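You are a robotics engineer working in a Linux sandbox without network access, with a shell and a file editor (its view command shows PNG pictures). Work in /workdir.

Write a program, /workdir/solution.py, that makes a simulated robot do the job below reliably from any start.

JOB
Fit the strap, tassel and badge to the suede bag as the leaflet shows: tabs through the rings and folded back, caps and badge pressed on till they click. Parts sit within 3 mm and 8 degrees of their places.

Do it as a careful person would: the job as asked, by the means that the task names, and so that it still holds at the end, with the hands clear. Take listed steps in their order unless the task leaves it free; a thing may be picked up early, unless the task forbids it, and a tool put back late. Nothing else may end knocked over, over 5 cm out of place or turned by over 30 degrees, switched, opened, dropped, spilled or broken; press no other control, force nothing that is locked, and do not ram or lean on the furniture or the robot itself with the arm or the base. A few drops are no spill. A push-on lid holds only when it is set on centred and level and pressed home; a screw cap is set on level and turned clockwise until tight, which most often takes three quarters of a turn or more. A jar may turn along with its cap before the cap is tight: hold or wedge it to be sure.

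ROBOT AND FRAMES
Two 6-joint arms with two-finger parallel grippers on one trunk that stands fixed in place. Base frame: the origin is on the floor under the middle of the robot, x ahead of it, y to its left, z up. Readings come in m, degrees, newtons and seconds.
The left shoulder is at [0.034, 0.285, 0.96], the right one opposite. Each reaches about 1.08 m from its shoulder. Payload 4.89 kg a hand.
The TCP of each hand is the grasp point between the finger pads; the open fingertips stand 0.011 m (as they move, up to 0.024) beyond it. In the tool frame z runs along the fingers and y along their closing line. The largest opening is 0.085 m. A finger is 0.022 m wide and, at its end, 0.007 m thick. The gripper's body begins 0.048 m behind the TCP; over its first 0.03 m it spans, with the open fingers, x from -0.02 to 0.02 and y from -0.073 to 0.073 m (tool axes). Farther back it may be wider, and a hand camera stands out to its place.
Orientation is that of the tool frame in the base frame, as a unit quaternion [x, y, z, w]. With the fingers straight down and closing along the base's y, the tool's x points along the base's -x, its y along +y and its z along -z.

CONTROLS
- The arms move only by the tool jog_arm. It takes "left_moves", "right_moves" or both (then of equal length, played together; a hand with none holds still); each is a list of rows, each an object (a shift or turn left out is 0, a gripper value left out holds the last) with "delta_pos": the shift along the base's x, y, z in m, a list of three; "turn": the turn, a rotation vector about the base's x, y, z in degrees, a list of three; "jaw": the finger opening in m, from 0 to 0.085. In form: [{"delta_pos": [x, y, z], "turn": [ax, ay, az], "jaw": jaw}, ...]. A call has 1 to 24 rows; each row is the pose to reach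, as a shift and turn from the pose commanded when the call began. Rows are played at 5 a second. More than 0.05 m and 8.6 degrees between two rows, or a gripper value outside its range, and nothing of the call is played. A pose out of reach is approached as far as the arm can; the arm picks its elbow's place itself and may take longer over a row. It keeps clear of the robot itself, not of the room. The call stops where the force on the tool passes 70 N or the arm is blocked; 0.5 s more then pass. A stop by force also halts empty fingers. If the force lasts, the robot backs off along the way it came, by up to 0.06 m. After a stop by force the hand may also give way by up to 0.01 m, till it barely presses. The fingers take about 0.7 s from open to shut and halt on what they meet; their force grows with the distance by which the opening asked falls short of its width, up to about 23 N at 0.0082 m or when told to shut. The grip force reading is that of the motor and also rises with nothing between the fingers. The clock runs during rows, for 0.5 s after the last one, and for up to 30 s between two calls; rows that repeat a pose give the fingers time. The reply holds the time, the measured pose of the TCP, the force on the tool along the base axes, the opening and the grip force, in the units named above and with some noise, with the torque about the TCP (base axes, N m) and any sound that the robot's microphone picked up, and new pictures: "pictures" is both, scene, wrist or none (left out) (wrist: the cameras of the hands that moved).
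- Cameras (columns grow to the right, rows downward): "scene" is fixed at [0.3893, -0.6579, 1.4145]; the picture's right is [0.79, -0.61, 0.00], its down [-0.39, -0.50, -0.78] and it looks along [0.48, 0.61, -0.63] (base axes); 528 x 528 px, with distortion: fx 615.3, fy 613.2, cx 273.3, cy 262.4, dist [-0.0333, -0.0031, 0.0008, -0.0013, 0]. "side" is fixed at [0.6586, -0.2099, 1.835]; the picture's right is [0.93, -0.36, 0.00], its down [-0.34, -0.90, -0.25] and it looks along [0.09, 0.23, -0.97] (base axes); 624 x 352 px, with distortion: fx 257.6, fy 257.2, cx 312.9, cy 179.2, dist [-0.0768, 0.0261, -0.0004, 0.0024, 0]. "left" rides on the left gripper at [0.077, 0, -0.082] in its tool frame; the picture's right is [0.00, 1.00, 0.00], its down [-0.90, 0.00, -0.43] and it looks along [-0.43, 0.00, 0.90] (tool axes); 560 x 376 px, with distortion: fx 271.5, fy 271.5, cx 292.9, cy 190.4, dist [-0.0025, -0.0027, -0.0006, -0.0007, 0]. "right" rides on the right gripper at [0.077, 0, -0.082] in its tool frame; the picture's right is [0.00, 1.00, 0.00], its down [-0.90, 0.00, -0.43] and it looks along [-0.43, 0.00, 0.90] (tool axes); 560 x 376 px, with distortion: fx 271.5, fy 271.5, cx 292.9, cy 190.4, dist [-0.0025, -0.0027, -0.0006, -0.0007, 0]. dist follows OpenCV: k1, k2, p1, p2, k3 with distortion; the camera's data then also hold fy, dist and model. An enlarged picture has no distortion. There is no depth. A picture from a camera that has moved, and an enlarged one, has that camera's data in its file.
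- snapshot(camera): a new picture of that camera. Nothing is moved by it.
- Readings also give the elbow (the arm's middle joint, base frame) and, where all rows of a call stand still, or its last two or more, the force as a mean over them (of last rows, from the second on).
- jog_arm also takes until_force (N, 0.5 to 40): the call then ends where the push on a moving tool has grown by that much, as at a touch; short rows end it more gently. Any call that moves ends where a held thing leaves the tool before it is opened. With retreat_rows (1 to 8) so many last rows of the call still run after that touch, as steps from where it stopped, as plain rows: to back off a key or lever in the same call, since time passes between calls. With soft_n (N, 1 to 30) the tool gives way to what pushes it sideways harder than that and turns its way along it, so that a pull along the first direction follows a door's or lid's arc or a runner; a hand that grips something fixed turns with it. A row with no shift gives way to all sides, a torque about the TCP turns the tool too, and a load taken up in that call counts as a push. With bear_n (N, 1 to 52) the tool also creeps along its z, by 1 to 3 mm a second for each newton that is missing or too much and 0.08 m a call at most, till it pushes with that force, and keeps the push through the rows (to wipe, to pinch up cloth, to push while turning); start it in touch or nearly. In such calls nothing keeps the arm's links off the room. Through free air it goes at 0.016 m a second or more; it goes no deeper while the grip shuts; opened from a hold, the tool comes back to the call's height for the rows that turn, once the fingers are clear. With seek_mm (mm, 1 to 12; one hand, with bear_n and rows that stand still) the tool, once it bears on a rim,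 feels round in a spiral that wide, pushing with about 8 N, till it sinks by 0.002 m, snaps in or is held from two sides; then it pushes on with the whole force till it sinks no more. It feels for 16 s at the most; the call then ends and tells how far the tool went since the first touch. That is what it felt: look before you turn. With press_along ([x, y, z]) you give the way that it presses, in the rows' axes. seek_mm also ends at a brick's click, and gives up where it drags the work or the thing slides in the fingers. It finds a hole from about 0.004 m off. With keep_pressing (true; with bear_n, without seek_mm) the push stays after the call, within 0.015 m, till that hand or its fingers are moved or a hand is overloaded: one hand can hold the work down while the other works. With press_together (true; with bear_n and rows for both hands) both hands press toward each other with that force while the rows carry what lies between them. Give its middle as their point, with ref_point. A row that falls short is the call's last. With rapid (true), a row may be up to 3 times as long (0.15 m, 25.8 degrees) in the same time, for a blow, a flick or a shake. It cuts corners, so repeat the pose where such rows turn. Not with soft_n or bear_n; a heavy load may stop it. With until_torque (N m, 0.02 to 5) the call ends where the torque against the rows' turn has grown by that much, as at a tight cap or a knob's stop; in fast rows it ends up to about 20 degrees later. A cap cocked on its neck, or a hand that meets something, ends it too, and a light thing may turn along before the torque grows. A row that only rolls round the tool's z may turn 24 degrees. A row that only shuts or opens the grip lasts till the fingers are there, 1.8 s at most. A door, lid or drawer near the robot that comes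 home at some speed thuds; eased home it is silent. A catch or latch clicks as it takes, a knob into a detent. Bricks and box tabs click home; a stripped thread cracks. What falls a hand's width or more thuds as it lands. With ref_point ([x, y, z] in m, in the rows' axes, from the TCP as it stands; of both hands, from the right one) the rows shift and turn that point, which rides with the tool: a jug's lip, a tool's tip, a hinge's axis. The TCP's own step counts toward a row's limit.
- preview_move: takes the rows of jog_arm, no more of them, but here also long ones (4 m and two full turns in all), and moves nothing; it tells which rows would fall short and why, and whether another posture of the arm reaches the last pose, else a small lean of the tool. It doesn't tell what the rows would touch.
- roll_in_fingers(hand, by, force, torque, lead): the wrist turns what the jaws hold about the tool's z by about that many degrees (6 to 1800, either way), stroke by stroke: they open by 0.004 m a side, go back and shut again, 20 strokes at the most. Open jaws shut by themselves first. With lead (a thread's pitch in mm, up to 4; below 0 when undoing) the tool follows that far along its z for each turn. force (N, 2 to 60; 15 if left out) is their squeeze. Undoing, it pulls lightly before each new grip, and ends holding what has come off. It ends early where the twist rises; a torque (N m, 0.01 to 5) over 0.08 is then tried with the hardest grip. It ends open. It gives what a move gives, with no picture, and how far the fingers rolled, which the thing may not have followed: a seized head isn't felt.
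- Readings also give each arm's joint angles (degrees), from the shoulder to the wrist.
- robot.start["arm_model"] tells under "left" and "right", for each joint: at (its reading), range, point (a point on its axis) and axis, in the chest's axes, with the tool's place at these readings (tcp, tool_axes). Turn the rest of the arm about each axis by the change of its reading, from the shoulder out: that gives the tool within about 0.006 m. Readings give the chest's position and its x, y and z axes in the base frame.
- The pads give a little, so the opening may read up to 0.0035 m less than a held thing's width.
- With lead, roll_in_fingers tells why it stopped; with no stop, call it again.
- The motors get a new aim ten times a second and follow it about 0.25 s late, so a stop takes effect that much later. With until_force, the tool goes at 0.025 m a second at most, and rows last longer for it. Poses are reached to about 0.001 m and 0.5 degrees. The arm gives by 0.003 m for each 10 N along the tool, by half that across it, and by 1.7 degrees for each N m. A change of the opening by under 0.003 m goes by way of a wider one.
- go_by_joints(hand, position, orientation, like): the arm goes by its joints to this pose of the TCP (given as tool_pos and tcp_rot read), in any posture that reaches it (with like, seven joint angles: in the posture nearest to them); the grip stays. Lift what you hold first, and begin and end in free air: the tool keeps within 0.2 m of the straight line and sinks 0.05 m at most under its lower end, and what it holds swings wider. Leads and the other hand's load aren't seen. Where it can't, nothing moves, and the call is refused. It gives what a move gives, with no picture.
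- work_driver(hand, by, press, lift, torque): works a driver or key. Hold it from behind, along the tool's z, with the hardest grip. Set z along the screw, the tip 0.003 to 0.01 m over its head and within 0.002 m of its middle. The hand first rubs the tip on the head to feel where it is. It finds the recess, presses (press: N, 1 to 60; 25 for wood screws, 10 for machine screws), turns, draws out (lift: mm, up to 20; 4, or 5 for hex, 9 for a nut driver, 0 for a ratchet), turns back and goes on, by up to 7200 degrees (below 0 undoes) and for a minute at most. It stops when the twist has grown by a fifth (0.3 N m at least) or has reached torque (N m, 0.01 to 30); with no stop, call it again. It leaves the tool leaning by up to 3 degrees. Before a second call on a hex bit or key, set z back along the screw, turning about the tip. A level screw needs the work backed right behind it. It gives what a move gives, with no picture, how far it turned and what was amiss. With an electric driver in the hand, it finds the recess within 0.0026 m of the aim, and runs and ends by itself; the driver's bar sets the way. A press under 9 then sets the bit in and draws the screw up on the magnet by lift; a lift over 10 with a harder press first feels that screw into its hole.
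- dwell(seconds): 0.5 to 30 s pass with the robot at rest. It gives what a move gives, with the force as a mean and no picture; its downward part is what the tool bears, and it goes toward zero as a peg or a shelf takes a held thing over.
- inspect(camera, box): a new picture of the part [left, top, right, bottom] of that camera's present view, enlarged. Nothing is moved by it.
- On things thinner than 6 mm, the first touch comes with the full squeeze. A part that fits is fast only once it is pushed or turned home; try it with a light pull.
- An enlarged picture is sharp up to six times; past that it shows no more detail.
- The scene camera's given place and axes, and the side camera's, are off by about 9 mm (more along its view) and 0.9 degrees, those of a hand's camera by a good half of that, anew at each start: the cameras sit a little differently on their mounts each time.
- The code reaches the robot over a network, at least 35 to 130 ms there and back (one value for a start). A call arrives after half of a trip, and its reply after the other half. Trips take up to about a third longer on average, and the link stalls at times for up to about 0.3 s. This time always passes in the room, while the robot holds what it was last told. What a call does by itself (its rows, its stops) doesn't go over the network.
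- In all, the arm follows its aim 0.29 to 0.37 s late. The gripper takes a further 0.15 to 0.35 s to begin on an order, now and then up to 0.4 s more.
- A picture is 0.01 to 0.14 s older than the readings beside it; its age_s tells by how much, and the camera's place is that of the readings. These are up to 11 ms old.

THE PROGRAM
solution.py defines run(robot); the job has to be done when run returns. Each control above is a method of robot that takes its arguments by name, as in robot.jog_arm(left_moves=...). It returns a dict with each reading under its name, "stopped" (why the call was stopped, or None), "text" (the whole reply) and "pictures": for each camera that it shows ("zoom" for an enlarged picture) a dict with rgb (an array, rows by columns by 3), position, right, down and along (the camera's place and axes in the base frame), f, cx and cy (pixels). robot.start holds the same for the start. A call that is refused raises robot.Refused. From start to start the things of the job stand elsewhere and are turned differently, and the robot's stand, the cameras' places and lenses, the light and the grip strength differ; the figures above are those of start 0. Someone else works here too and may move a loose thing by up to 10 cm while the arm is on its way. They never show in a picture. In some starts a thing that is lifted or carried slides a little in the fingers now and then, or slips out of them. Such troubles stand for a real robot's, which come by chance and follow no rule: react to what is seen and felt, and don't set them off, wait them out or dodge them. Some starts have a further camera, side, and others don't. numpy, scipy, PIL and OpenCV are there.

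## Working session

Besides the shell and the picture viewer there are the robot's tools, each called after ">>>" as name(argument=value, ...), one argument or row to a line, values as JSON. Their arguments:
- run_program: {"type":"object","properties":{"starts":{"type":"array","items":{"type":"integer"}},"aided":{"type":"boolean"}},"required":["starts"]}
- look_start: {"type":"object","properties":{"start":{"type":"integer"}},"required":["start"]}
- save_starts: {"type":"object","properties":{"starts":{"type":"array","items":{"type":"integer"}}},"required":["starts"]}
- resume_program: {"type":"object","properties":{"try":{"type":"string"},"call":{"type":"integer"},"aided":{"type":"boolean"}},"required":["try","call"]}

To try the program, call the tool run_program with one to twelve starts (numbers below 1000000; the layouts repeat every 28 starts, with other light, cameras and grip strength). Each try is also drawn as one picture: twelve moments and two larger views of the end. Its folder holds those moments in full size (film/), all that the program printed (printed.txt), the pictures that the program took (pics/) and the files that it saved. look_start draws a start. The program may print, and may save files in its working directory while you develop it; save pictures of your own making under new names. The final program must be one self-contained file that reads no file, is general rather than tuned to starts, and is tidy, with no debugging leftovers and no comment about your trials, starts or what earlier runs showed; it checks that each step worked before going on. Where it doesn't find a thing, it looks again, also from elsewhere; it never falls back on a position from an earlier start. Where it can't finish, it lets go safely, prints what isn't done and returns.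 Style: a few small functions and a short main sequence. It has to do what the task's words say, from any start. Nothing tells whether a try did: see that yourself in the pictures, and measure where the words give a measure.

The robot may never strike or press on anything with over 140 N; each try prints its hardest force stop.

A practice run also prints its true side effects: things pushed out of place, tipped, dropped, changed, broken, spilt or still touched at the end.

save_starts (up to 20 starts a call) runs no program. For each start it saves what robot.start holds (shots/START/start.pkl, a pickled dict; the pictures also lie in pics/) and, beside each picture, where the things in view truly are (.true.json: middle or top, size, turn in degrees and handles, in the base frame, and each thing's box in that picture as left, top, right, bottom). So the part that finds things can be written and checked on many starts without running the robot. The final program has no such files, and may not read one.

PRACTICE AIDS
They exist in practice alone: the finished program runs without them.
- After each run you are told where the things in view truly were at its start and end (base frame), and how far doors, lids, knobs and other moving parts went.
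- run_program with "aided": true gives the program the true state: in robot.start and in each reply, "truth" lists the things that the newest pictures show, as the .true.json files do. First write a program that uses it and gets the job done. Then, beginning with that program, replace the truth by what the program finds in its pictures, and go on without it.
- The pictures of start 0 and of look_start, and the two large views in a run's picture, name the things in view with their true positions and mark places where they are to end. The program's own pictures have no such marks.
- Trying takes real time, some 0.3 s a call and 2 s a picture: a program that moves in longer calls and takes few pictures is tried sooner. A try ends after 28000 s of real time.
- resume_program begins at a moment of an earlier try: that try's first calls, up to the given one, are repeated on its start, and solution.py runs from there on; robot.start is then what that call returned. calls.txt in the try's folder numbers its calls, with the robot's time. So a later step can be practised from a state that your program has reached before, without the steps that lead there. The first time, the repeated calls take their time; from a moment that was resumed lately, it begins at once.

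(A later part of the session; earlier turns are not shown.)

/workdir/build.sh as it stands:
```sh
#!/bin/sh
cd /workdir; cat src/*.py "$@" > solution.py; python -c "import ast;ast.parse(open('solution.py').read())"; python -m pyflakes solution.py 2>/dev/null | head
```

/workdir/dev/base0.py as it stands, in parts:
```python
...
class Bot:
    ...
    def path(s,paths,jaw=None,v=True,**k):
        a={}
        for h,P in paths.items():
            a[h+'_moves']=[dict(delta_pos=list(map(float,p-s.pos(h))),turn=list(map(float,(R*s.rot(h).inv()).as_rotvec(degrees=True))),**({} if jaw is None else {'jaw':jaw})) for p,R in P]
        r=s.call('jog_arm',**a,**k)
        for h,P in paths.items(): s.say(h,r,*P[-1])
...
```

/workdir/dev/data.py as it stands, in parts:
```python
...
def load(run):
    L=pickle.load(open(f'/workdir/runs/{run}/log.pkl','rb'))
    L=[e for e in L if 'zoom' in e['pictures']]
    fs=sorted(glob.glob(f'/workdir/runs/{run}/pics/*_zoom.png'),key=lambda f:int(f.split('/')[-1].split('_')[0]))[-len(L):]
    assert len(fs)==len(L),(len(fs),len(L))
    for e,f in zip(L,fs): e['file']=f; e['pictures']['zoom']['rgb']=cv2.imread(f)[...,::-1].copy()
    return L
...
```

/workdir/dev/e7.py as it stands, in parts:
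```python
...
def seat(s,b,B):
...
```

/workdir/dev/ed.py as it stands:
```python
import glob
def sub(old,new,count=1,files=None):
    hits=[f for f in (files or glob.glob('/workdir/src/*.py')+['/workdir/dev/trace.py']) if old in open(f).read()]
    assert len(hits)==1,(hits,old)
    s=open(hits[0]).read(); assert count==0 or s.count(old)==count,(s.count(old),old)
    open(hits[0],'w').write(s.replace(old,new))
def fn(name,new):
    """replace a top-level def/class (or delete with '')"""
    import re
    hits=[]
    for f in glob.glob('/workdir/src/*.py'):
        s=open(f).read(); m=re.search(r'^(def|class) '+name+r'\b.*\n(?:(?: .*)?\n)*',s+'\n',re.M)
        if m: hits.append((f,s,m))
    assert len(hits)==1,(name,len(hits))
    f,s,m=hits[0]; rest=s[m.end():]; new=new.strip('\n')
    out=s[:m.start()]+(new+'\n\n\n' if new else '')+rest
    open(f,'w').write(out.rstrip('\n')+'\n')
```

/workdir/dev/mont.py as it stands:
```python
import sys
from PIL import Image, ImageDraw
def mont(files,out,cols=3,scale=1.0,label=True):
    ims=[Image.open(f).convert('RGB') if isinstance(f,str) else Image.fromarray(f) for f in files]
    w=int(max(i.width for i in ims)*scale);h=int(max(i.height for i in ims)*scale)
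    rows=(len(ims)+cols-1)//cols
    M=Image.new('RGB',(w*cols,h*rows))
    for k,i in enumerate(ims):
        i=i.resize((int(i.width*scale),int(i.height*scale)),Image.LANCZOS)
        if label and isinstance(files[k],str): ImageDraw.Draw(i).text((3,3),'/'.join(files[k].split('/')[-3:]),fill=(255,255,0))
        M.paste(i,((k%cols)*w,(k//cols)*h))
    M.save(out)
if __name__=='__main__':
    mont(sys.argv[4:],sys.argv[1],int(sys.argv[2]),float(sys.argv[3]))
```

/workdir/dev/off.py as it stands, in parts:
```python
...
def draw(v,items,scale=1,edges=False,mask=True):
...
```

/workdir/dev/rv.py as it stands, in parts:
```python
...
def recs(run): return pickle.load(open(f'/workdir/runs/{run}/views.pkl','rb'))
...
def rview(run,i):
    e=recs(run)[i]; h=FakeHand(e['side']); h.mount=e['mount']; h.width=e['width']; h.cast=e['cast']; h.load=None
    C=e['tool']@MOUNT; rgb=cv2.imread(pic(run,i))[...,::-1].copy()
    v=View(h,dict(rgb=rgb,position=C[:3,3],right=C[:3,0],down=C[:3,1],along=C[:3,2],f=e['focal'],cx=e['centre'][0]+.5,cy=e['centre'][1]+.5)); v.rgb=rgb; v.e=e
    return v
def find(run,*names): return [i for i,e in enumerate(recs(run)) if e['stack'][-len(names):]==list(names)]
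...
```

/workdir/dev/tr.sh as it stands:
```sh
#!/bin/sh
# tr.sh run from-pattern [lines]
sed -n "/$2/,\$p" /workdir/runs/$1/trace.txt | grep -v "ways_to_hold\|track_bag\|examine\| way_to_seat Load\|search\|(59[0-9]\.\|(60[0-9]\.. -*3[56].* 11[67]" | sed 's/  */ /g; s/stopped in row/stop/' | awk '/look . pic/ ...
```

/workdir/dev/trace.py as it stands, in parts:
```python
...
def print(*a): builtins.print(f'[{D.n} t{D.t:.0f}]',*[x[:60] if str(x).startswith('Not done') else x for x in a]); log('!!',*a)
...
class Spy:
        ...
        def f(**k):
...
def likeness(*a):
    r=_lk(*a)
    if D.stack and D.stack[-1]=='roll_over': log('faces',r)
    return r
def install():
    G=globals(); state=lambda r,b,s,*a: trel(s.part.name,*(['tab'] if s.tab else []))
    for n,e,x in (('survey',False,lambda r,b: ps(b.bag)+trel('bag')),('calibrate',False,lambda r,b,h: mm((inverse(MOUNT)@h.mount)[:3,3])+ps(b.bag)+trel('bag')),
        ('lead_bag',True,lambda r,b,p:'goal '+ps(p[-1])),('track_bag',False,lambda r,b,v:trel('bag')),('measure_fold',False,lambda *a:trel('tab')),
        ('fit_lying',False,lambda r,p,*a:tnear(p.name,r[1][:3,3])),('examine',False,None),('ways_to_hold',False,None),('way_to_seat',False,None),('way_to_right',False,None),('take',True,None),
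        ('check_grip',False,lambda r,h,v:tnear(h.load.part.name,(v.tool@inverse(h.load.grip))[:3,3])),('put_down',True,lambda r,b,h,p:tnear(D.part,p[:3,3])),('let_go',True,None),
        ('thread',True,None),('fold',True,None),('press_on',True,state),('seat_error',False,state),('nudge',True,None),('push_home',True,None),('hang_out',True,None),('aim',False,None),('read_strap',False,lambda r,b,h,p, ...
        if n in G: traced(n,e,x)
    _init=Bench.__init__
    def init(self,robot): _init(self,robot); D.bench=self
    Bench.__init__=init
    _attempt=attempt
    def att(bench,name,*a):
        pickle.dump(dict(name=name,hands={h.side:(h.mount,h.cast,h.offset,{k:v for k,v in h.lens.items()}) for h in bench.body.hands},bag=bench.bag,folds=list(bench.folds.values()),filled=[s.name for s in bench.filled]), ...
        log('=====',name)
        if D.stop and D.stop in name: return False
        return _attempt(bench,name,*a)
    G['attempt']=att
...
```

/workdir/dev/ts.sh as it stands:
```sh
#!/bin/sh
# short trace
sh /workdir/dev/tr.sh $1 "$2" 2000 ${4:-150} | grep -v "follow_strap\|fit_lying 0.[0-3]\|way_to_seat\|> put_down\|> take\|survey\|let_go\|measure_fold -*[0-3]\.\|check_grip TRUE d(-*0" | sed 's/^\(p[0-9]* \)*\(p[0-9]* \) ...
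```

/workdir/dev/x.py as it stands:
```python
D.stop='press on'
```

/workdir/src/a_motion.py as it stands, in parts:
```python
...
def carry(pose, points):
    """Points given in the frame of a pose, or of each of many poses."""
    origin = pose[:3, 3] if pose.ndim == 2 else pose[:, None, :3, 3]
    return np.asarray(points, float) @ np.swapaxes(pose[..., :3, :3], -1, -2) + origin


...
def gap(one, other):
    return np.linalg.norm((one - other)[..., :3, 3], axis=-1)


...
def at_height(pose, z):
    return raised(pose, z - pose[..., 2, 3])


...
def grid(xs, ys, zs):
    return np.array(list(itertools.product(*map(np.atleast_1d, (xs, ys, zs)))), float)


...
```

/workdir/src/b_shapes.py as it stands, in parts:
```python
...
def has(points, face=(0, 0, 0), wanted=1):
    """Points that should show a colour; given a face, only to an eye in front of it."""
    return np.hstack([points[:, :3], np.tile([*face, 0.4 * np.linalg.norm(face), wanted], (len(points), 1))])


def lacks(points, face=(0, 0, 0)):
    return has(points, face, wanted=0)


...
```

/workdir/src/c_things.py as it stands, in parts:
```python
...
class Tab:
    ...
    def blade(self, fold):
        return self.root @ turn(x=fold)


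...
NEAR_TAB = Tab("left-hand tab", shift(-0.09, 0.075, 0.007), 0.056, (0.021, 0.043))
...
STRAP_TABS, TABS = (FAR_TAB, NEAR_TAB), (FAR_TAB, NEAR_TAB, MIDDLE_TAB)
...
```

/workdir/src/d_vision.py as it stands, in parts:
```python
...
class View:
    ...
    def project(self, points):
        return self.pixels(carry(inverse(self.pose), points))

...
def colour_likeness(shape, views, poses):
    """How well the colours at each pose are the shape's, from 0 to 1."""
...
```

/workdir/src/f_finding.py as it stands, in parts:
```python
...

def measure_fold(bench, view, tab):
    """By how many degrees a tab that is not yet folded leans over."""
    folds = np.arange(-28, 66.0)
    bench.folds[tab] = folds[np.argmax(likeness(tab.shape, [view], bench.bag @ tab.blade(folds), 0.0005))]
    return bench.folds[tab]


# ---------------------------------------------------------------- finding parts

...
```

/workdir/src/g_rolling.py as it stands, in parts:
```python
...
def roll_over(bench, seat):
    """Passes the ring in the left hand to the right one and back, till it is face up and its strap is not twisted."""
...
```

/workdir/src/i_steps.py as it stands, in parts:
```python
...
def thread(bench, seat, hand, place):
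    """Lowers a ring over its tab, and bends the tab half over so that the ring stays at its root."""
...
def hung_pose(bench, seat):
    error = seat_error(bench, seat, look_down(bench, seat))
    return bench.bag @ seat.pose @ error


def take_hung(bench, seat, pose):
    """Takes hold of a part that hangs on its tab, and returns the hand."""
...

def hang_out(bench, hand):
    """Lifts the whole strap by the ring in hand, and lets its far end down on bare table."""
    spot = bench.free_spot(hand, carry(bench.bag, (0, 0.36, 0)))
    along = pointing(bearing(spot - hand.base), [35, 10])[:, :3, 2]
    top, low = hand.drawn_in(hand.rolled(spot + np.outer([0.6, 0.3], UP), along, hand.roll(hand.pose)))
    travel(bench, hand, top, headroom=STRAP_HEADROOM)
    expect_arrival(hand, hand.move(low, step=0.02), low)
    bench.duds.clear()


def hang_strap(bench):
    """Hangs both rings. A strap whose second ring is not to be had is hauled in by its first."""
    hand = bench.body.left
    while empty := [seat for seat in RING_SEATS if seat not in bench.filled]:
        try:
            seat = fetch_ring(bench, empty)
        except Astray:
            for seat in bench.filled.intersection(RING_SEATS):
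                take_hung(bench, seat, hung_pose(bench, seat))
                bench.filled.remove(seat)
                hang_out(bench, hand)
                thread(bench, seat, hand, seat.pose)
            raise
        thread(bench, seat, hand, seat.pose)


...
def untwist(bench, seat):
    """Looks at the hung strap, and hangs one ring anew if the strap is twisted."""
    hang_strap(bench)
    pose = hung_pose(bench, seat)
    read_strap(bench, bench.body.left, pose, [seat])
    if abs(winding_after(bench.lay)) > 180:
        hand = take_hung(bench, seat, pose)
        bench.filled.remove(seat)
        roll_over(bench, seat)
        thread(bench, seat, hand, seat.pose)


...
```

View /workdir/v/a.png

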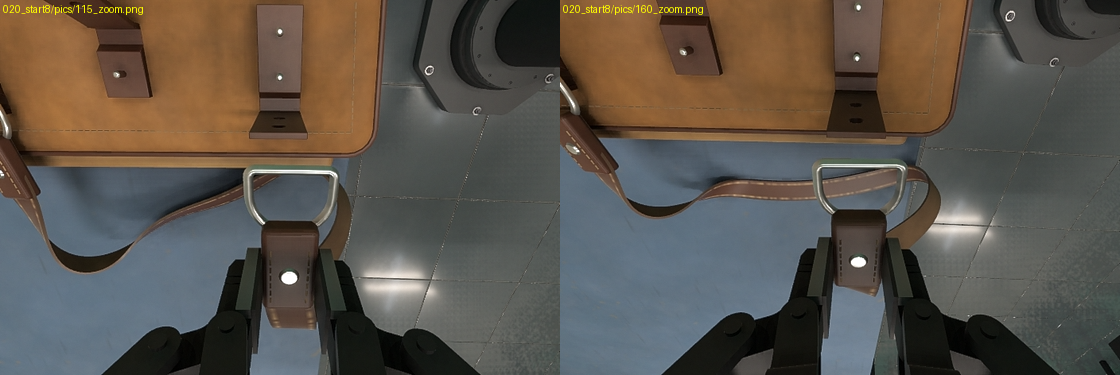

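```bash
cd /workdir/dev && cat > t1.py <<'E'
from rv import *
for run,i in (('020_start8',30),('020_start8',40),('020_start8',52),('020_start8',31),('020_start10',40)):
    v=rview(run,i); f=np.arange(-28,66.); B=recs(run)[i+1]['bag']
    s=likeness(NEAR_TAB.shape,[v],B@NEAR_TAB.blade(f),0.0005); print(i,f[s.argmax()],s.max().round(2),s[::7].round(2))
E
python t1.py; sed -n '/^class Tab/,/^FAR_TAB/p' ../src/c_things.py
```

```text
30 1.0 0.24 [0.03 0.02 0.06 0.06 0.22 0.03 0.04 0.03 0.03 0.05 0.09 0.07 0.1  0.13]
40 65.0 0.16 [0.02 0.03 0.04 0.05 0.11 0.03 0.01 0.03 0.05 0.07 0.08 0.08 0.09 0.15]
52 64.0 0.16 [0.02 0.02 0.06 0.05 0.12 0.04 0.   0.04 0.08 0.07 0.11 0.12 0.11 0.16]
31 52.0 0.59 [0.11 0.09 0.04 0.04 0.03 0.02 0.15 0.05 0.14 0.14 0.19 0.38 0.28 0.13]
40 -2.0 0.2 [0.04 0.05 0.09 0.13 0.11 0.01 0.02 0.03 0.05 0.06 0.07 0.11 0.16 0.15]
class Tab:
    """A tab of the bag. In the frame of its root it folds toward -y, and its part lies toward +y."""

    def __init__(self, name, root, length, studs):
        self.name, self.root, self.length = name, root, length
        self.studs = [at_height(root @ shift(y=-distance), 0) for distance in studs]
        base = block((-0.0123, -0.0125, -0.0067), (0.0123, 0.0005 - length, -0.0015))
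        stud = np.vstack([hoop(0.0016, STUD_TOP - 0.0012, 45, (-0.7, 1), 12), wire([(0, 0, 0.009), (0, 0, 0.012)], 0.00165, 0.001)])
        self.base = np.vstack([placed(root, base), *(placed(pose, stud) for pose in self.studs)])
        blade = block((-0.0122, -0.00135, 0), (0.0122, 0.00135, length))
        holes = [placed(shift(z=distance + 0.0003) @ turn(x=side), hoop(0.0032, 0.00135, facing=(0.4, 1), count=12))
                 for distance in studs for side in (90, -90)]
        self.shape = Shape(blade[blade[:, 2] > 0.001], *holes,
                           probes=[("leather", has(grid([-0.008, 0.008], 0, np.linspace(0.3, 0.9, 5) * length)))])

    def blade(self, fold):
        return self.root @ turn(x=fold)


# A hold: a frame whose y is the closing line, the width across it, and the points where the pads should bear.
Hold = namedtuple("Hold", "frame width contact")
# A kind of loose part: its look, points that enclose it, the colour it is spotted by and where that is on it,
# its poses on level ground, its holds, and the turns that leave it as it was.
Part = namedtuple("Part", "name shape hull colour heart rests holds twins")


class Seat:
    """The place of a part on the bag: it hangs on a tab, or is pressed onto a fitting."""

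    def __init__(self, name, part, pose, tab=None, fitting=None):
        self.name, self.part, self.pose, self.tab, self.fitting = name, part, pose, tab, fitting


def d_ring(bar, upto):
    arc = [(0.01685 * np.cos(a), bar + 0.0112 + 0.0167 * np.sin(a), 0) for a in np.radians(np.arange(0, upto + 1, 10))]
    side = np.array([(0.01685, bar + 0.002, 0), *arc])
    return np.vstack([wire(points, 0.0016) for points in (side, side * (-1, 1, 1), [(-0.015, bar, 0), (0.015, bar, 0)])])


def bag_shape():
    piping = [[(-0.105, y, -0.004), (0.105, y, -0.004)] for y in (0.1032, -0.1093)]
    piping += [[(side * 0.1397, -0.07, -0.004), (side * 0.152, 0.08, -0.004)] for side in (1, -1)]
    band = [line((-0.105, y, 0.0006), (0.105, y, 0.0006), pitch=0.004) for y in (-0.0647, -0.0901)]
    band += [line((side * 0.1199, -0.066, 0.0006), (side * 0.1177, -0.08, 0.0006)) for side in (1, -1)]
    plate = placed(PLATE, block(*PLATE_CORNERS))
    return Shape(*(wire(ends, 0.00155, 0.007) for ends in piping), *band, plate, *(tab.base for tab in TABS),
                 probes=[("suede", has(grid([-0.125, -0.05, -0.03, 0.03, 0.05, 0.125], np.linspace(-0.05, 0.085, 5), 0))),
                         ("leather", has(grid(np.linspace(-0.1, 0.1, 9), -0.078, 0)),
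                          *(has(carry(tab.root, grid([-0.009, 0.009], [-0.02, -0.033], -0.001))) for tab in TABS))])


def cap_shape():
    profile = [(0.007, 0, 0.002), (0.0055, 0, 0.0034), (0.003, 0, 0.0046), (0, 0, 0.005)]
    ribs = np.vstack([line(low, high, np.cross((0, 1, 0), np.subtract(high, low)), facing=(-0.1, 0.1), pitch=0.0015)
                      for low, high in zip(profile, profile[1:])])
    return Shape(hoop(0.00697, -0.005, -45, (-0.71, 1), 36), hoop(0.007, 0.002, 22, (-0.38, 1), 36),
                 hoop(0.0022, -0.005, -90, count=20), wire([(0, 0, -0.0045), (0, 0, 0.0015)], 0.007, 0.0012),
                 *(placed(turn(z=around), ribs) for around in range(0, 360, 30)),
                 probes=[("chrome", has(grid([-0.003, 0, 0.003], [-0.003, 0, 0.003], 0))), ("chrome", lacks(hoop(0.012, 0)))])


def lettering(z):
    """The straight strokes of the word on the badge."""
    stems = [((x + side, -0.0015, z), (x + side, 0.002, z)) for x in (-0.0074, -0.0036, -0.0016, 0.00375, 0.0094)
             for side in (-0.00045, 0.00045)]
    bars = [((x, y + side, z), (x + 0.003, y + side, z)) for x in (-0.001, 0.01) for y in (-0.0023, 0, 0.0023)
            for side in (-0.0004, 0.0004)]
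    return np.vstack([line(*ends, UP, facing=(0.3, 1), pitch=0.0018) for ends in stems + bars])


def patch(length, low, high):
    return grid(np.linspace(-length / 2, length / 2, 5), 0, np.linspace(low, high, 6))


FAR_TAB = Tab("right-hand tab", shift(0.09, 0.075, 0.007), 0.056, (0.021, 0.043))
```

```bash
cd /workdir/dev && cat > t2.py <<'E'
from rv import *
import os,copy
from multiprocessing import Pool
f=np.arange(-28,66.)
def one(a):
    run,i=a; R=recs(run); e=R[i]; v=rview(run,i); B=R[i+1]['bag']
    tab=min(TABS,key=lambda t:gap(at_height(B@t.root,0),at_height(e['tool'],0)))
    T=[t for t in e['truth'] if 'now' in t and t['name'][:4]==tab.name[:4]]
    if not T: return None
    P=B@tab.blade(f); c=colour_likeness(tab.shape,[v],P); s=likeness(tab.shape,[v],P,0.0005)/c
    s2=copy.copy(tab.shape); s2.probes=[('suede',lacks(grid([-0.008, 0.008], 0, np.linspace(0.3, 0.9, 5) * tab.length)))]
    return run,i,e['stack'][-1],tab.name[:4],float(T[0]['now']),s,c,colour_likeness(s2,[v],P)
jobs=[]
for d in sorted(glob.glob('/workdir/runs/0*')):
    run=os.path.basename(d)
    if int(run[:3])>=15 and os.path.exists(d+'/views.pkl'):
        jobs+=[(run,i) for i in find(run,'thread')+find(run,'fold') if i+1<len(recs(run))]
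if __name__=='__main__':
    with Pool(2) as p: O=[o for o in p.map(one,jobs) if o]
    pickle.dump(O,open('t2.pkl','wb'))
E
OMP_NUM_THREADS=1 python t2.py; cat > t3.py <<'E'
import pickle,numpy as np
O=[o for o in pickle.load(open('t2.pkl','rb')) if o[4]<63]; f=np.arange(-28,66.)
for name,g in (('now',lambda s,c,k:s*c),('edge',lambda s,c,k:s),('nosuede',lambda s,c,k:s*k),('sqrt',lambda s,c,k:s*k*c**.3)):
  for up in (1,0):
    r=[]
    for run,i,st,tab,t,s,c,k in O:
        if (t<25)!=up: continue
        x=g(s,c,k); r.append((x[np.abs(f-t)<5].max()/x[np.abs(f-t)>9].max(),run,i,tab,t))
    r.sort(); print(name,up,len(r),np.percentile([x[0] for x in r],[0,2,10,50]).round(2),[x[1:] for x in r[:3]])
E
python t3.py
```

```text
now 1 317 [nan nan nan nan] [('015_start1', 67, 'righ', 1.4), ('015_start1', 51, 'righ', 1.0), ('015_start1', 34, 'righ', 3.4)]
now 0 145 [nan nan nan nan] [('019_start12', 43, 'left', 50.5), ('019_start12', 26, 'left', 50.5), ('019_start12', 30, 'left', 50.5)]
edge 1 317 [nan nan nan nan] [('015_start4', 13, 'left', 0.0), ('015_start4', 20, 'left', 0.0), ('015_start1', 83, 'righ', -0.1)]
edge 0 145 [nan nan nan nan] [('019_start12', 43, 'left', 50.5), ('019_start12', 26, 'left', 50.5), ('019_start12', 30, 'left', 50.5)]
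nosuede 1 317 [nan nan nan nan] [('015_start1', 67, 'righ', 1.4), ('015_start1', 51, 'righ', 1.0), ('015_start1', 34, 'righ', 3.4)]
nosuede 0 145 [nan nan nan nan] [('019_start12', 43, 'left', 50.5), ('019_start12', 26, 'left', 50.5), ('019_start12', 30, 'left', 50.5)]
sqrt 1 317 [nan nan nan nan] [('015_start1', 67, 'righ', 1.4), ('015_start1', 51, 'righ', 1.0), ('015_start1', 34, 'righ', 3.4)]
sqrt 0 145 [nan nan nan nan] [('019_start12', 43, 'left', 50.5), ('019_start12', 26, 'left', 50.5), ('019_start12', 30, 'left', 50.5)]/workdir/dev/t3.py:8: RuntimeWarning: invalid value encountered in scalar divide
  x=g(s,c,k); r.append((x[np.abs(f-t)<5].max()/x[np.abs(f-t)>9].max(),run,i,tab,t))
```

```bash
cd /workdir/dev && sed -i "s/if o\[4\]<63\]/if o[4]<63 and o[5].min()>0 and o[0]>'016']/" t3.py && python t3.py
```

```text
now 1 114 [0.43 0.52 0.81 1.7 ] [('019_start12', 33, 'midd', -0.6), ('020_start10', 209, 'righ', 2.3), ('020_start8', 146, 'midd', -15.8)]
now 0 110 [0.2  0.53 1.34 2.68] [('019_start13', 59, 'left', 51.5), ('019_start4', 49, 'left', 44.7), ('019_start4', 51, 'left', 44.7)]
edge 1 114 [0.46 0.59 0.98 2.25] [('019_start12', 33, 'midd', -0.6), ('020_start10', 208, 'righ', 2.3), ('020_start8', 252, 'midd', -15.8)]
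edge 0 110 [0.27 0.56 1.34 2.66] [('019_start13', 59, 'left', 51.5), ('019_start4', 49, 'left', 44.7), ('019_start4', 51, 'left', 44.7)]
nosuede 1 114 [0.43 0.51 0.85 2.03] [('019_start12', 33, 'midd', -0.6), ('020_start8', 146, 'midd', -15.8), ('020_start10', 209, 'righ', 2.3)]
nosuede 0 110 [0.2  0.53 1.33 2.7 ] [('019_start13', 59, 'left', 51.5), ('019_start4', 49, 'left', 44.7), ('019_start4', 51, 'left', 44.7)]
sqrt 1 114 [0.38 0.43 0.77 1.78] [('020_start8', 146, 'midd', -15.8), ('020_start8', 148, 'midd', -15.8), ('019_start12', 33, 'midd', -0.6)]
sqrt 0 110 [0.18 0.52 1.33 2.71] [('019_start13', 59, 'left', 51.5), ('019_start4', 49, 'left', 44.7), ('019_start4', 51, 'left', 44.7)]
```

```bash
cd /workdir/dev && cat > t4.py <<'E'
from rv import *
O=[o for o in pickle.load(open('t2.pkl','rb')) if o[4]<25 and o[5].min()>0 and o[0]>'016' and o[2]=='thread']; f=np.arange(-28,66.)
r=sorted((round(s[np.abs(f-t)<5].max()/s[np.abs(f-t)>9].max(),2),run,i,tab,t,f[s.argmax()],s.max().round(2)) for run,i,st,tab,t,s,c,k in O)
print(len(r)); 
for x in r[:14]: print(*x)
ims=[]
for _,run,i,tb,t,fb,_ in r[:9]:
    v=rview(run,i); tab=[x for x in TABS if x.name[:4]==tb][0]; B=recs(run)[i+1]['bag']
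    im=draw(v,[(tab.shape,B@tab.blade(t))],2); c=(2*v.project(carry(B@tab.root,(0,-.015,.01)))).astype(int).clip(150,None)
    ims.append(im[c[1]-150:c[1]+150,c[0]-150:c[0]+150])
mont(ims,'/workdir/v/a.png',5,1)
E
python t4.py
```

```text
78
0.46 019_start12 33 midd -0.6 65.0 0.18
0.91 019_start12 113 midd -0.6 65.0 0.0
0.97 019_start2 13 left 0.3 11.0 0.14
1.0 019_start6 25 righ -0.0 0.0 0.22
1.06 019_start13 96 left -10.2 -6.0 0.28
1.11 019_start13 104 left -10.2 -9.0 0.23
1.12 019_start13 95 left -10.2 -12.0 0.28
1.13 019_start4 77 midd -0.3 1.0 0.24
1.18 019_start3 16 left 0.2 -5.0 0.19
1.18 019_start6 101 midd -0.9 0.0 0.32
1.23 019_start4 21 left 0.0 0.0 0.32
1.25 020_start4 21 left 0.0 0.0 0.32
1.26 020_start9 53 left 0.1 0.0 0.29
1.28 020_start7 30 left 0.3 0.0 0.3
```

View /workdir/v/a.png

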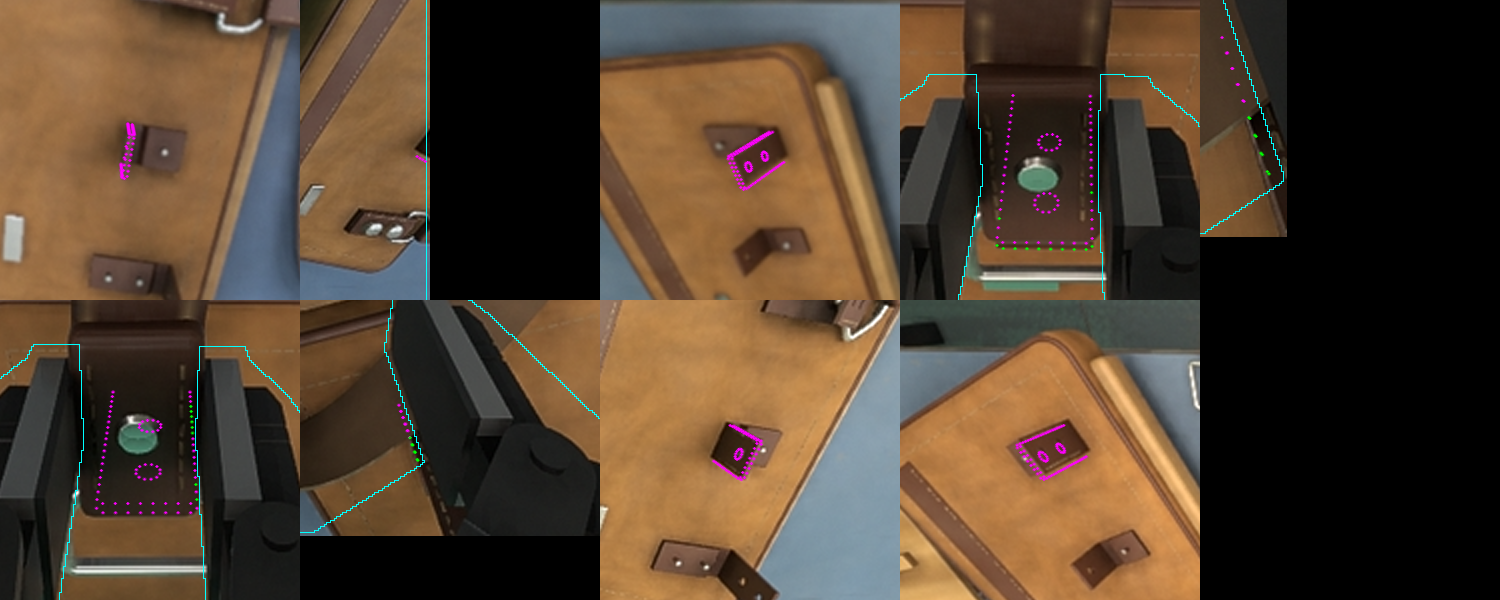

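```bash
cd /workdir/dev && cat > e9.py <<'E'
from ed import *
sub('probes=[("leather", has(grid([-0.008, 0.008], 0, np.linspace(0.3, 0.9, 5) * length)))]','probes=[("suede", lacks(grid([-0.008, 0.008], 0, np.linspace(0.3, 0.9, 5) * length)))]')
fn('measure_fold','''
def measure_fold(bench, view, tab):
    """By how many degrees a tab that is not yet folded leans over."""
    folds = np.arange(-28, 66.0)
    expected = 1 - np.abs(folds - bench.folds[tab]) / 160
    bench.folds[tab] = folds[np.argmax(expected * likeness(tab.shape, [view], bench.bag @ tab.blade(folds), 0.0005))]
    return bench.folds[tab]
''')
sub('''def hang_out(bench, hand):''','''def unhang(bench, seat, pose):
    """Takes a ring to lift it off its tab, which it will draw upright."""
    take_hung(bench, seat, pose)
    bench.filled.remove(seat)
    bench.folds[seat.tab] = 0


def hang_out(bench, hand):''')
sub('''                take_hung(bench, seat, hung_pose(bench, seat))
                bench.filled.remove(seat)
''','''                unhang(bench, seat, hung_pose(bench, seat))
''')
sub('''        hand = take_hung(bench, seat, pose)
        bench.filled.remove(seat)
        roll_over(bench, seat)
        thread(bench, seat, hand, seat.pose)''','''        unhang(bench, seat, pose)
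        roll_over(bench, seat)
        thread(bench, seat, bench.body.left, seat.pose)''')
E
python e9.py; cd ..; ./build.sh dev/trace.py dev/x.py; ls runs/019_start12/pics | wc -l; python -c "
import pickle; print(len(pickle.load(open('runs/019_start12/views.pkl','rb'))))"; ls runs/019_start12/pics/*zoom.png | wc -l; df -h /workdir | tail -1
```

```text
412
202
202
/dev/vda        252G  3.5G   78G   5% /
```

>>> run_program(
  starts=[4,8,13],
  aided=true,
)

```text
start 4: the program ran to its end; ended at 710 s after 439 calls; force stops 0; side effects: none; picture: runs/021_start4/film.png
truly, at the start (base frame, m): tan suede bag middle [0.774, 0.112, 0.775], turned 1.0 degrees; red tassel middle [0.747, -0.113, 0.747], turned -133.0 degrees; strap ring middle [0.811, 0.607, 0.745], turned 141.0 degrees; strap ring middle [0.663, 0.403, 0.756], turned 120.0 degrees; rivet cap middle [0.997, -0.236, 0.745], turned -175.0 degrees; rivet cap middle [0.925, -0.173, 0.745], turned 19.0 degrees; rivet cap middle [0.961, -0.252, 0.745], turned 80.0 degrees; rivet cap middle [0.756, -0.386, 0.745], turned -146.0 degrees; rivet cap middle [0.911, -0.059, 0.745], turned 171.0 degrees; brass badge middle [0.805, -0.318, 0.761], turned -91.0 degrees; left leather tab middle [0.683, 0.181, 0.831], turned to 0.0 degrees (shut 90.0, open 0.0); middle leather tab middle [0.773, 0.136, 0.821], turned to -0.0 degrees (shut 90.0, open 0.0); right leather tab middle [0.863, 0.184, 0.831], turned to 0.0 degrees (shut 90.0, open 0.0); looped shoulder strap middle [0.767, 0.452, 0.754], its own corners [[0.792, 0.602, 0.745], [0.67, 0.416, 0.743], [0.668, 0.42, 0.766], [0.811, 0.587, 0.746]], 67% lying open
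truly, at the end (base frame, m): tan suede bag middle [0.758, 0.074, 0.775], turned -9.0 degrees; red tassel middle [0.747, -0.113, 0.747], turned -133.0 degrees; strap ring middle [0.684, 0.184, 0.801], turned -5.0 degrees; strap ring middle [0.862, 0.156, 0.801], turned -9.0 degrees; rivet cap middle [0.997, -0.236, 0.745], turned -175.0 degrees; rivet cap middle [0.925, -0.173, 0.745], turned 19.0 degrees; rivet cap middle [0.961, -0.252, 0.745], turned 80.0 degrees; rivet cap middle [0.756, -0.386, 0.745], turned -146.0 degrees; rivet cap middle [0.911, -0.059, 0.745], turned 171.0 degrees; brass badge middle [0.805, -0.318, 0.761], turned -91.0 degrees; left leather tab middle [0.676, 0.131, 0.803], turned to 90.0 degrees (shut 90.0, open 0.0); looped shoulder strap middle [0.786, 0.3, 0.769], its own corners [[0.697, 0.199, 0.8], [0.853, 0.174, 0.8], [0.877, 0.17, 0.8], [0.673, 0.201, 0.8]], 98% lying open
truly, parts that move: left leather tab turns from 90 (shut) to 0 (open) degrees: 0 at the start, -25 to 90 on the way, 90 at the end; middle leather tab turns from 90 (shut) to 0 (open) degrees: -0 at the start, -0.5 to 0.6 on the way, -0.5 at the end; right leather tab turns from 90 (shut) to 0 (open) degrees: 0 at the start, 0 to 90 on the way, 90 at the end
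[158 t301] fold the left-hand tab: the strap ring is not on its tab
[226 t411] fold the left-hand tab: no loose strap ring is to be seen
[343 t577] fold the left-hand tab: the tab does not lie flat
[439 t710] Not done: press on cap 1 of the right-hand tab; press on cap
[439 t710] real 620 pics 119

start 8: the program ran to its end; ended at 454 s after 264 calls; force stops 0; side effects: none; picture: runs/021_start8/film.png
truly, at the start (base frame, m): tan suede bag middle [0.851, 0.073, 0.775], turned 178.0 degrees; red tassel middle [0.652, -0.214, 0.756], turned 108.0 degrees; strap ring middle [0.75, 0.505, 0.745], turned 159.0 degrees; strap ring middle [0.661, 0.3, 0.745], turned -166.0 degrees; rivet cap middle [0.894, -0.103, 0.745], turned -77.0 degrees; rivet cap middle [0.923, -0.151, 0.745], turned -171.0 degrees; rivet cap middle [0.852, -0.171, 0.754], turned 109.0 degrees; rivet cap middle [0.881, -0.357, 0.745], turned -46.0 degrees; rivet cap middle [0.695, -0.285, 0.754], turned -67.0 degrees; brass badge middle [0.756, -0.234, 0.761], turned -82.0 degrees; looped shoulder strap middle [0.691, 0.293, 0.76], its own corners [[0.733, 0.494, 0.745], [0.677, 0.288, 0.746], [0.653, 0.282, 0.746], [0.755, 0.485, 0.745]], 79% lying open; rivet board middle [0.737, -0.186, 0.749], turned -82.0 degrees; right leather tab middle [0.758, 0.006, 0.831], turned to -0.0 degrees (shut 90.0, open 0.0); middle leather tab middle [0.85, 0.049, 0.821], turned to 0.0 degrees (shut 90.0, open 0.0)
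truly, at the end (base frame, m): tan suede bag middle [0.745, 0.064, 0.775], turned 1.0 degrees; red tassel middle [0.652, -0.214, 0.756], turned 108.0 degrees; strap ring middle [0.654, 0.158, 0.801], turned 0.0 degrees; strap ring middle [0.833, 0.162, 0.801], turned -3.0 degrees; rivet cap middle [0.894, -0.103, 0.745], turned -77.0 degrees; rivet cap middle [0.923, -0.151, 0.745], turned -171.0 degrees; rivet cap middle [0.852, -0.171, 0.754], turned 109.0 degrees; rivet cap middle [0.881, -0.357, 0.745], turned -46.0 degrees; rivet cap middle [0.695, -0.285, 0.754], turned -67.0 degrees; brass badge middle [0.756, -0.234, 0.761], turned -82.0 degrees; looped shoulder strap middle [0.749, 0.291, 0.77], its own corners [[0.666, 0.174, 0.8], [0.821, 0.179, 0.8], [0.845, 0.178, 0.8], [0.642, 0.174, 0.8]], 99% lying open
truly, parts that move: right leather tab turns from 90 (shut) to 0 (open) degrees: -0 at the start, -0 to 90 on the way, 90 at the end; middle leather tab turns from 90 (shut) to 0 (open) degrees: 0 at the start, -15.7 to 0 on the way, -15.7 at the end; left leather tab turns from 90 (shut) to 0 (open) degrees: -0 at the start, -0 to 90 on the way, 90 at the end
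[264 t454] Not done: press on cap 1 of the right-hand tab; press on cap
[264 t454] real 385 pics 65

start 13: the program ran to its end; ended at 362 s after 214 calls; force stops 0; side effects: none; picture: runs/021_start13/film.png
truly, at the start (base frame, m): tan suede bag middle [0.779, -0.132, 0.775], turned -5.0 degrees; red tassel middle [0.613, -0.495, 0.747], turned -143.0 degrees; strap ring middle [0.744, 0.265, 0.745], turned -111.0 degrees; strap ring middle [0.63, 0.175, 0.756], turned 17.0 degrees; rivet cap middle [0.915, -0.53, 0.745], turned -114.0 degrees; rivet cap middle [0.77, -0.665, 0.745], turned -9.0 degrees; rivet cap middle [0.843, -0.385, 0.745], turned 152.0 degrees; rivet cap middle [0.631, -0.57, 0.745], turned -67.0 degrees; rivet cap middle [0.749, -0.453, 0.754], turned -9.0 degrees; brass badge middle [0.78, -0.57, 0.761], turned -90.0 degrees; left leather tab middle [0.695, -0.054, 0.831], turned to 0.0 degrees (shut 90.0, open 0.0); middle leather tab middle [0.781, -0.107, 0.821], turned to -0.0 degrees (shut 90.0, open 0.0); rivet board middle [0.768, -0.52, 0.749], turned -90.0 degrees; looped shoulder strap middle [0.78, 0.147, 0.749], its own corners [[0.755, 0.248, 0.745], [0.625, 0.158, 0.766], [0.631, 0.16, 0.743], [0.764, 0.27, 0.745]], 91% lying open; right leather tab middle [0.875, -0.069, 0.831], turned to 0.0 degrees (shut 90.0, open 0.0)
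truly, at the end (base frame, m): tan suede bag middle [0.752, -0.096, 0.775], turned 0.0 degrees; red tassel middle [0.613, -0.495, 0.747], turned -143.0 degrees; strap ring middle [0.662, -0.001, 0.801], turned -4.0 degrees; strap ring middle [0.843, 0.0, 0.801], turned -7.0 degrees; rivet cap middle [0.915, -0.53, 0.745], turned -114.0 degrees; rivet cap middle [0.77, -0.665, 0.745], turned -9.0 degrees; rivet cap middle [0.843, -0.385, 0.745], turned 152.0 degrees; rivet cap middle [0.631, -0.57, 0.745], turned -67.0 degrees; rivet cap middle [0.749, -0.453, 0.754], turned -9.0 degrees; brass badge middle [0.78, -0.57, 0.761], turned -90.0 degrees; right leather tab middle [0.842, -0.053, 0.803], turned to 89.9 degrees (shut 90.0, open 0.0); middle leather tab middle [0.752, -0.072, 0.821], turned to -0.1 degrees (shut 90.0, open 0.0); left leather tab middle [0.662, -0.054, 0.803], turned to 89.9 degrees (shut 90.0, open 0.0); looped shoulder strap middle [0.765, 0.13, 0.77], its own corners [[0.675, 0.014, 0.8], [0.833, 0.017, 0.8], [0.857, 0.014, 0.801], [0.651, 0.016, 0.8]], 97% lying open; leaflet middle [1.133, -0.083, 0.873], turned -90.0 degrees
truly, parts that move: left leather tab turns from 90 (shut) to 0 (open) degrees: 0 at the start, 0 to 90 on the way, 89.9 at the end; middle leather tab turns from 90 (shut) to 0 (open) degrees: -0 at the start, -0.1 to 0.3 on the way, -0.1 at the end; right leather tab turns from 90 (shut) to 0 (open) degrees: 0 at the start, 0 to 90 on the way, 89.9 at the end
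[214 t362] Not done: press on cap 1 of the right-hand tab; press on cap
[214 t362] real 307 pics 60
```

```bash
cd /workdir && sed -n '/> roll_over/,/check_grip.*/p' runs/021_start13/trace.txt | sed 's/  */ /g' | cut -c1-200; grep -h "faces\|roll_over [-0-9]" runs/021*/trace.txt;  sh dev/ts.sh 021_start4 "untwist" 200 150 | grep -v "^p[0-9]* .* \. l" | head -60
```

```text
83 t151 > roll_over strap ring on the right-hand tab
83 t151 way_to_roll Load[(-18.0 21.2 0.0) z[ 1. -0.05 0. ] x[ 0. 1. -0.] w0.011] Load[(9.0 -39.0 0.0) z[0. 1. 0.] x[ 1. -0. -0.] w0.004] (750.3 119.6 956.0)y-52.0t90 (750.3 119.6 956.0)y-52.0t155 
85 t160 > hand_over left right Load[(9.0 -39.0 0.0) z[0. 1. 0.] x[ 1. -0. -0.] w0.004]
87 t163 look l pic 33
88 t163 look r pic 34
88 t163 search 0.24 (745.2 118.7 957.1)y-54.0t89
93 t171 . r (712.6 95.1 958.0) F [-1.7, 1.6, -0.8] w 0.004
96 t177 > hand_over right left Load[(0.0 18.9 -20.5) z[-0. -0.12 0.99] x[ 0. -1. -0.1] w0.024]
98 t182 look r pic 35
99 t182 look l pic 36
99 t182 search 0.39 (754.4 121.3 952.0)y-38.8t150
102 t188 . l (772.9 140.2 959.8) F [-0.2, 0.0, -1.2] w 0.0246
105 t191 look l pic 37
105 t191 search 0.32 (15.2 -0.2 22.0)y90.0t7
105 t191 search 0.33 (16.2 -0.1 22.6)y89.6t7
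105 t191 check_grip TRUE d(-0.9 -0.9 -0.3)y138.0t155
105 t191   faces [0.4561 0.1861]
130 t230   faces [0.5587 0.3129]
108 t207   faces [0.4919 0.1814]
130 t244   faces [0.5711 0.3319]
110 t213   faces [0.4971 0.1965]
135 t254   faces [0.4889 0.261 ]
143 t268 ===== untwist the strap
p43 145 t271 seat_error (-3.3 2.1 0.0)y7.1t18 TRUE ring (-86.1 103.2 1.0)y-1t34; ring (92.6 100.6 4.0)y-7t12; left leat -25.0; right l
151 t281 read_strap  left-hand tab (31, '(21.4 316.9 -43.9)') TRUE L
151 t281 ===== fold the right-hand tab
151 t281 > fold  right-hand tab
p47 153 t290 measure_fold 47.000 TRUE right lea 47.2; left leat -25.0
153 t290 seat_error (1.2 -1.7 0.0)y-6.5t2 TRUE ring (-86.7 102.3 1.0)y-1t34; ring (92.0 100.0 4.0)y-7t12; right lea 47.2; left leat -2
155 t298 . l (853.3 98.9 828.5) F [0.4, 0.2, 1.4] w 0.0092 heard: click stop 23 (left hand): F
156 t299 press_tab 90
156 t299 ===== fold the left-hand tab
156 t299 > fold  left-hand tab
p48 158 t301 measure_fold 10.000 TRUE left leat -25.0; right lea 89.2
158 t301 !! fold the left-hand tab: the strap ring is not on its tab
163 t306 > fold  left-hand tab
p71 194 t355 fit_lying 0.423 (800.5 378.6 755.5)y-89.7t78 TRUE d(-112.5 -193.6 41.5)y-10.0t34
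p74 200 t369 seat_error (1.0 -1.5 -0.0)y-6.7t2 TRUE ring (-86.9 102.2 1.0)y-1t34; ring (91.8 100.4 5.0)y-8t3; right lea 89.2; left lea
209 t380 > hang_out left
211 t389 > thread  right-hand tab left (90.0 101.2 5.0)y0.0t0
p77 226 t411 seat_error (0.3 0.6 0.0)y-1.3t10 TRUE ring (90.6 101.9 6.0)y-2t7; right lea 48.9; left leat -25.0
226 t411 !! fold the left-hand tab: no loose strap ring is to be seen
231 t417 > fold  left-hand tab
p81 234 t419 fit_lying 0.512 (855.5 505.7 742.7)y-196.0t2 TRUE d(-3.5 -0.7 2.3)y164.0t0
p82 236 t424 fit_lying 0.573 (851.5 504.8 745.0)y-195.8t0 TRUE d(0.5 0.2 -0.0)y164.0t0
242 t436 read_strap  left-hand tab None TRUE L
251 t453 > thread  left-hand tab left (-90.0 101.2 5.0)y0.0t0
p87 255 t463 measure_fold -24.000 TRUE left leat -25.0; right lea 49.0
p88 264 t477 seat_error (-3.8 -2.2 -0.0)y15.5t2 TRUE ring (-93.8 99.8 4.0)y15t9; ring (85.7 98.3 5.0)y14t12; left leat 51.4; right lea
p89 266 t479 measure_fold 52.000 TRUE left leat 51.4; right lea 49.1
266 t479 seat_error (-3.9 -2.4 -0.0)y15.7t2 TRUE ring (-94.0 99.6 4.0)y15t9; ring (85.6 98.6 5.0)y14t12; left leat 51.4; right lea 49.
266 t479 > nudge  left-hand tab (-3.9 -2.4 -0.0)y15.7t2
p91 279 t494 measure_fold 49.000 TRUE left leat 48.9; right lea 49.1
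279 t494 seat_error (-3.6 -1.7 0.0)y15.5t10 TRUE ring (-92.9 99.8 4.0)y15t9; ring (86.6 98.3 5.0)y14t12; left leat 48.9; right lea 49.
279 t494 > nudge  left-hand tab (-3.6 -1.7 0.0)y15.5t10
292 t509 . l (687.4 198.6 821.4) F [0.1, 0.8, 2.5] w 0.0243
293 t510 . l (687.4 198.7 821.4) F [-0.5, -0.5, 3.9] w 0.0243
p93 297 t514 measure_fold 48.000 TRUE left leat 48.2; right lea 49.2
297 t514 seat_error (-2.3 -1.9 -0.0)y11.8t2 TRUE ring (-91.8 99.9 4.0)y11t11; ring (86.6 99.4 4.0)y13t12; left leat 48.2; right lea 49
299 t522 . l (675.5 125.9 837.0) F [-0.7, 1.0, 3.7] w 0.0096 stop 23 (left hand): F
300 t523 press_tab 70
p94 302 t524 seat_error (-2.5 -1.9 0.0)y12.2t2 TRUE ring (-92.0 100.2 5.0)y12t6; ring (86.4 99.3 4.0)y13t12; left leat 77.8; right lea
302 t524 > nudge  left-hand tab (-2.5 -1.9 0.0)y12.2t2
p96 313 t537 seat_error (-2.5 -1.4 -0.0)y12.5t2 TRUE ring (-91.6 100.1 4.0)y12t7; ring (86.8 99.6 4.0)y12t12; left leat 70.2; right le
313 t537 > nudge  left-hand tab (-2.5 -1.4 -0.0)y12.5t2
p98 326 t552 seat_error (-3.6 -1.0 0.0)y11.4t10 TRUE ring (-93.1 101.0 4.0)y12t8; ring (87.4 99.8 4.0)y11t12; left leat 62.1; right le
328 t560 . l (675.1 125.9 833.0) F [0.0, 0.2, 0.8] w 0.0079 stop 24 (left hand): F
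329 t561 press_tab 70
p99 331 t562 seat_error (-3.4 -0.8 -0.0)y12.8t2 TRUE ring (-93.1 100.8 5.0)y12t5; ring (87.4 99.7 4.0)y11t12; left leat 83.5; right le
331 t562 > nudge  left-hand tab (-3.4 -0.8 -0.0)y12.8t2
338 t571 . l (686.2 198.5 821.0) F [-0.5, -1.3, 3.0] w 0.0238
339 t572 . l (686.0 198.7 820.8) F [-1.2, 0.2, 2.7] w 0.0238
343 t577 !! fold the left-hand tab: the tab does not lie flat
348 t583 > fold  left-hand tab
p103 350 t587 seat_error (-2.8 -0.2 0.0)y10.4t2 TRUE ring (-92.1 101.4 5.0)y10t5; ring (87.4 99.5 4.0)y10t12; left leat 77.4; right le
350 t587 > nudge  left-hand tab (-2.8 -0.2 0.0)y10.4t2
360 t599 . l (686.4 198.5 821.6) F [1.5, 1.0, 2.6] w 0.0241
p105 364 t603 seat_error (-2.9 -1.4 0.0)y11.3t2 TRUE ring (-93.0 100.6 5.0)y11t6; ring (87.5 99.6 4.0)y10t12; left leat 74.8; right le
364 t603 > nudge  left-hand tab (-2.9 -1.4 0.0)y11.3t2
376 t617 . l (687.0 199.2 820.7) F [0.9, -2.3, 0.1] w 0.0242
p107 380 t621 seat_error (-2.8 -0.7 -0.0)y11.1t2 TRUE ring (-92.2 101.2 4.0)y11t7; ring (88.3 99.8 4.0)y9t12; left leat 65.5; right le
382 t629 . l (675.2 126.4 828.8) F [0.2, 0.5, 1.1] w 0.0091 heard: click stop 23 (left hand): F
```

```bash
cd /workdir && sed -n '/^130 t244 .*faces/,/===== untwist/p' runs/021_start4/trace.txt | sed 's/  */ /g' | cut -c1-200 | grep -v search; python dev/rv.py 4 0.7 021_start4:40,41,42,44,83,84,87,88
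```

```text
130 t244 faces [0.5711 0.3319]
130 t244 roll_over -131.56850776521082
130 t244 > thread strap ring on the right-hand tab left (90.0 101.2 5.0)y0.0t0
134 t253 look l pic 41
134 t253 track_bag TRUE bag (0.4 4.1 -21.0)y0t0
134 t253 measure_fold 0.000 TRUE right lea 0.0; middle le -0.5; left leat -25.0
134 t253 check_grip TRUE d(0.0 0.2 0.7)y-9.0t4
143 t268 look l pic 42
143 t268 track_bag TRUE bag (0.5 4.0 -21.0)y0t0
143 t268 seat_error (1.3 -1.7 0.0)y-6.7t2 TRUE ring (-86.5 102.3 1.0)y-1t34; ring (92.2 100.0 4.0)y-7t12; right lea 47.2; middle le -0.5; left leat -25.0
143 t268 ===== untwist the strap
```

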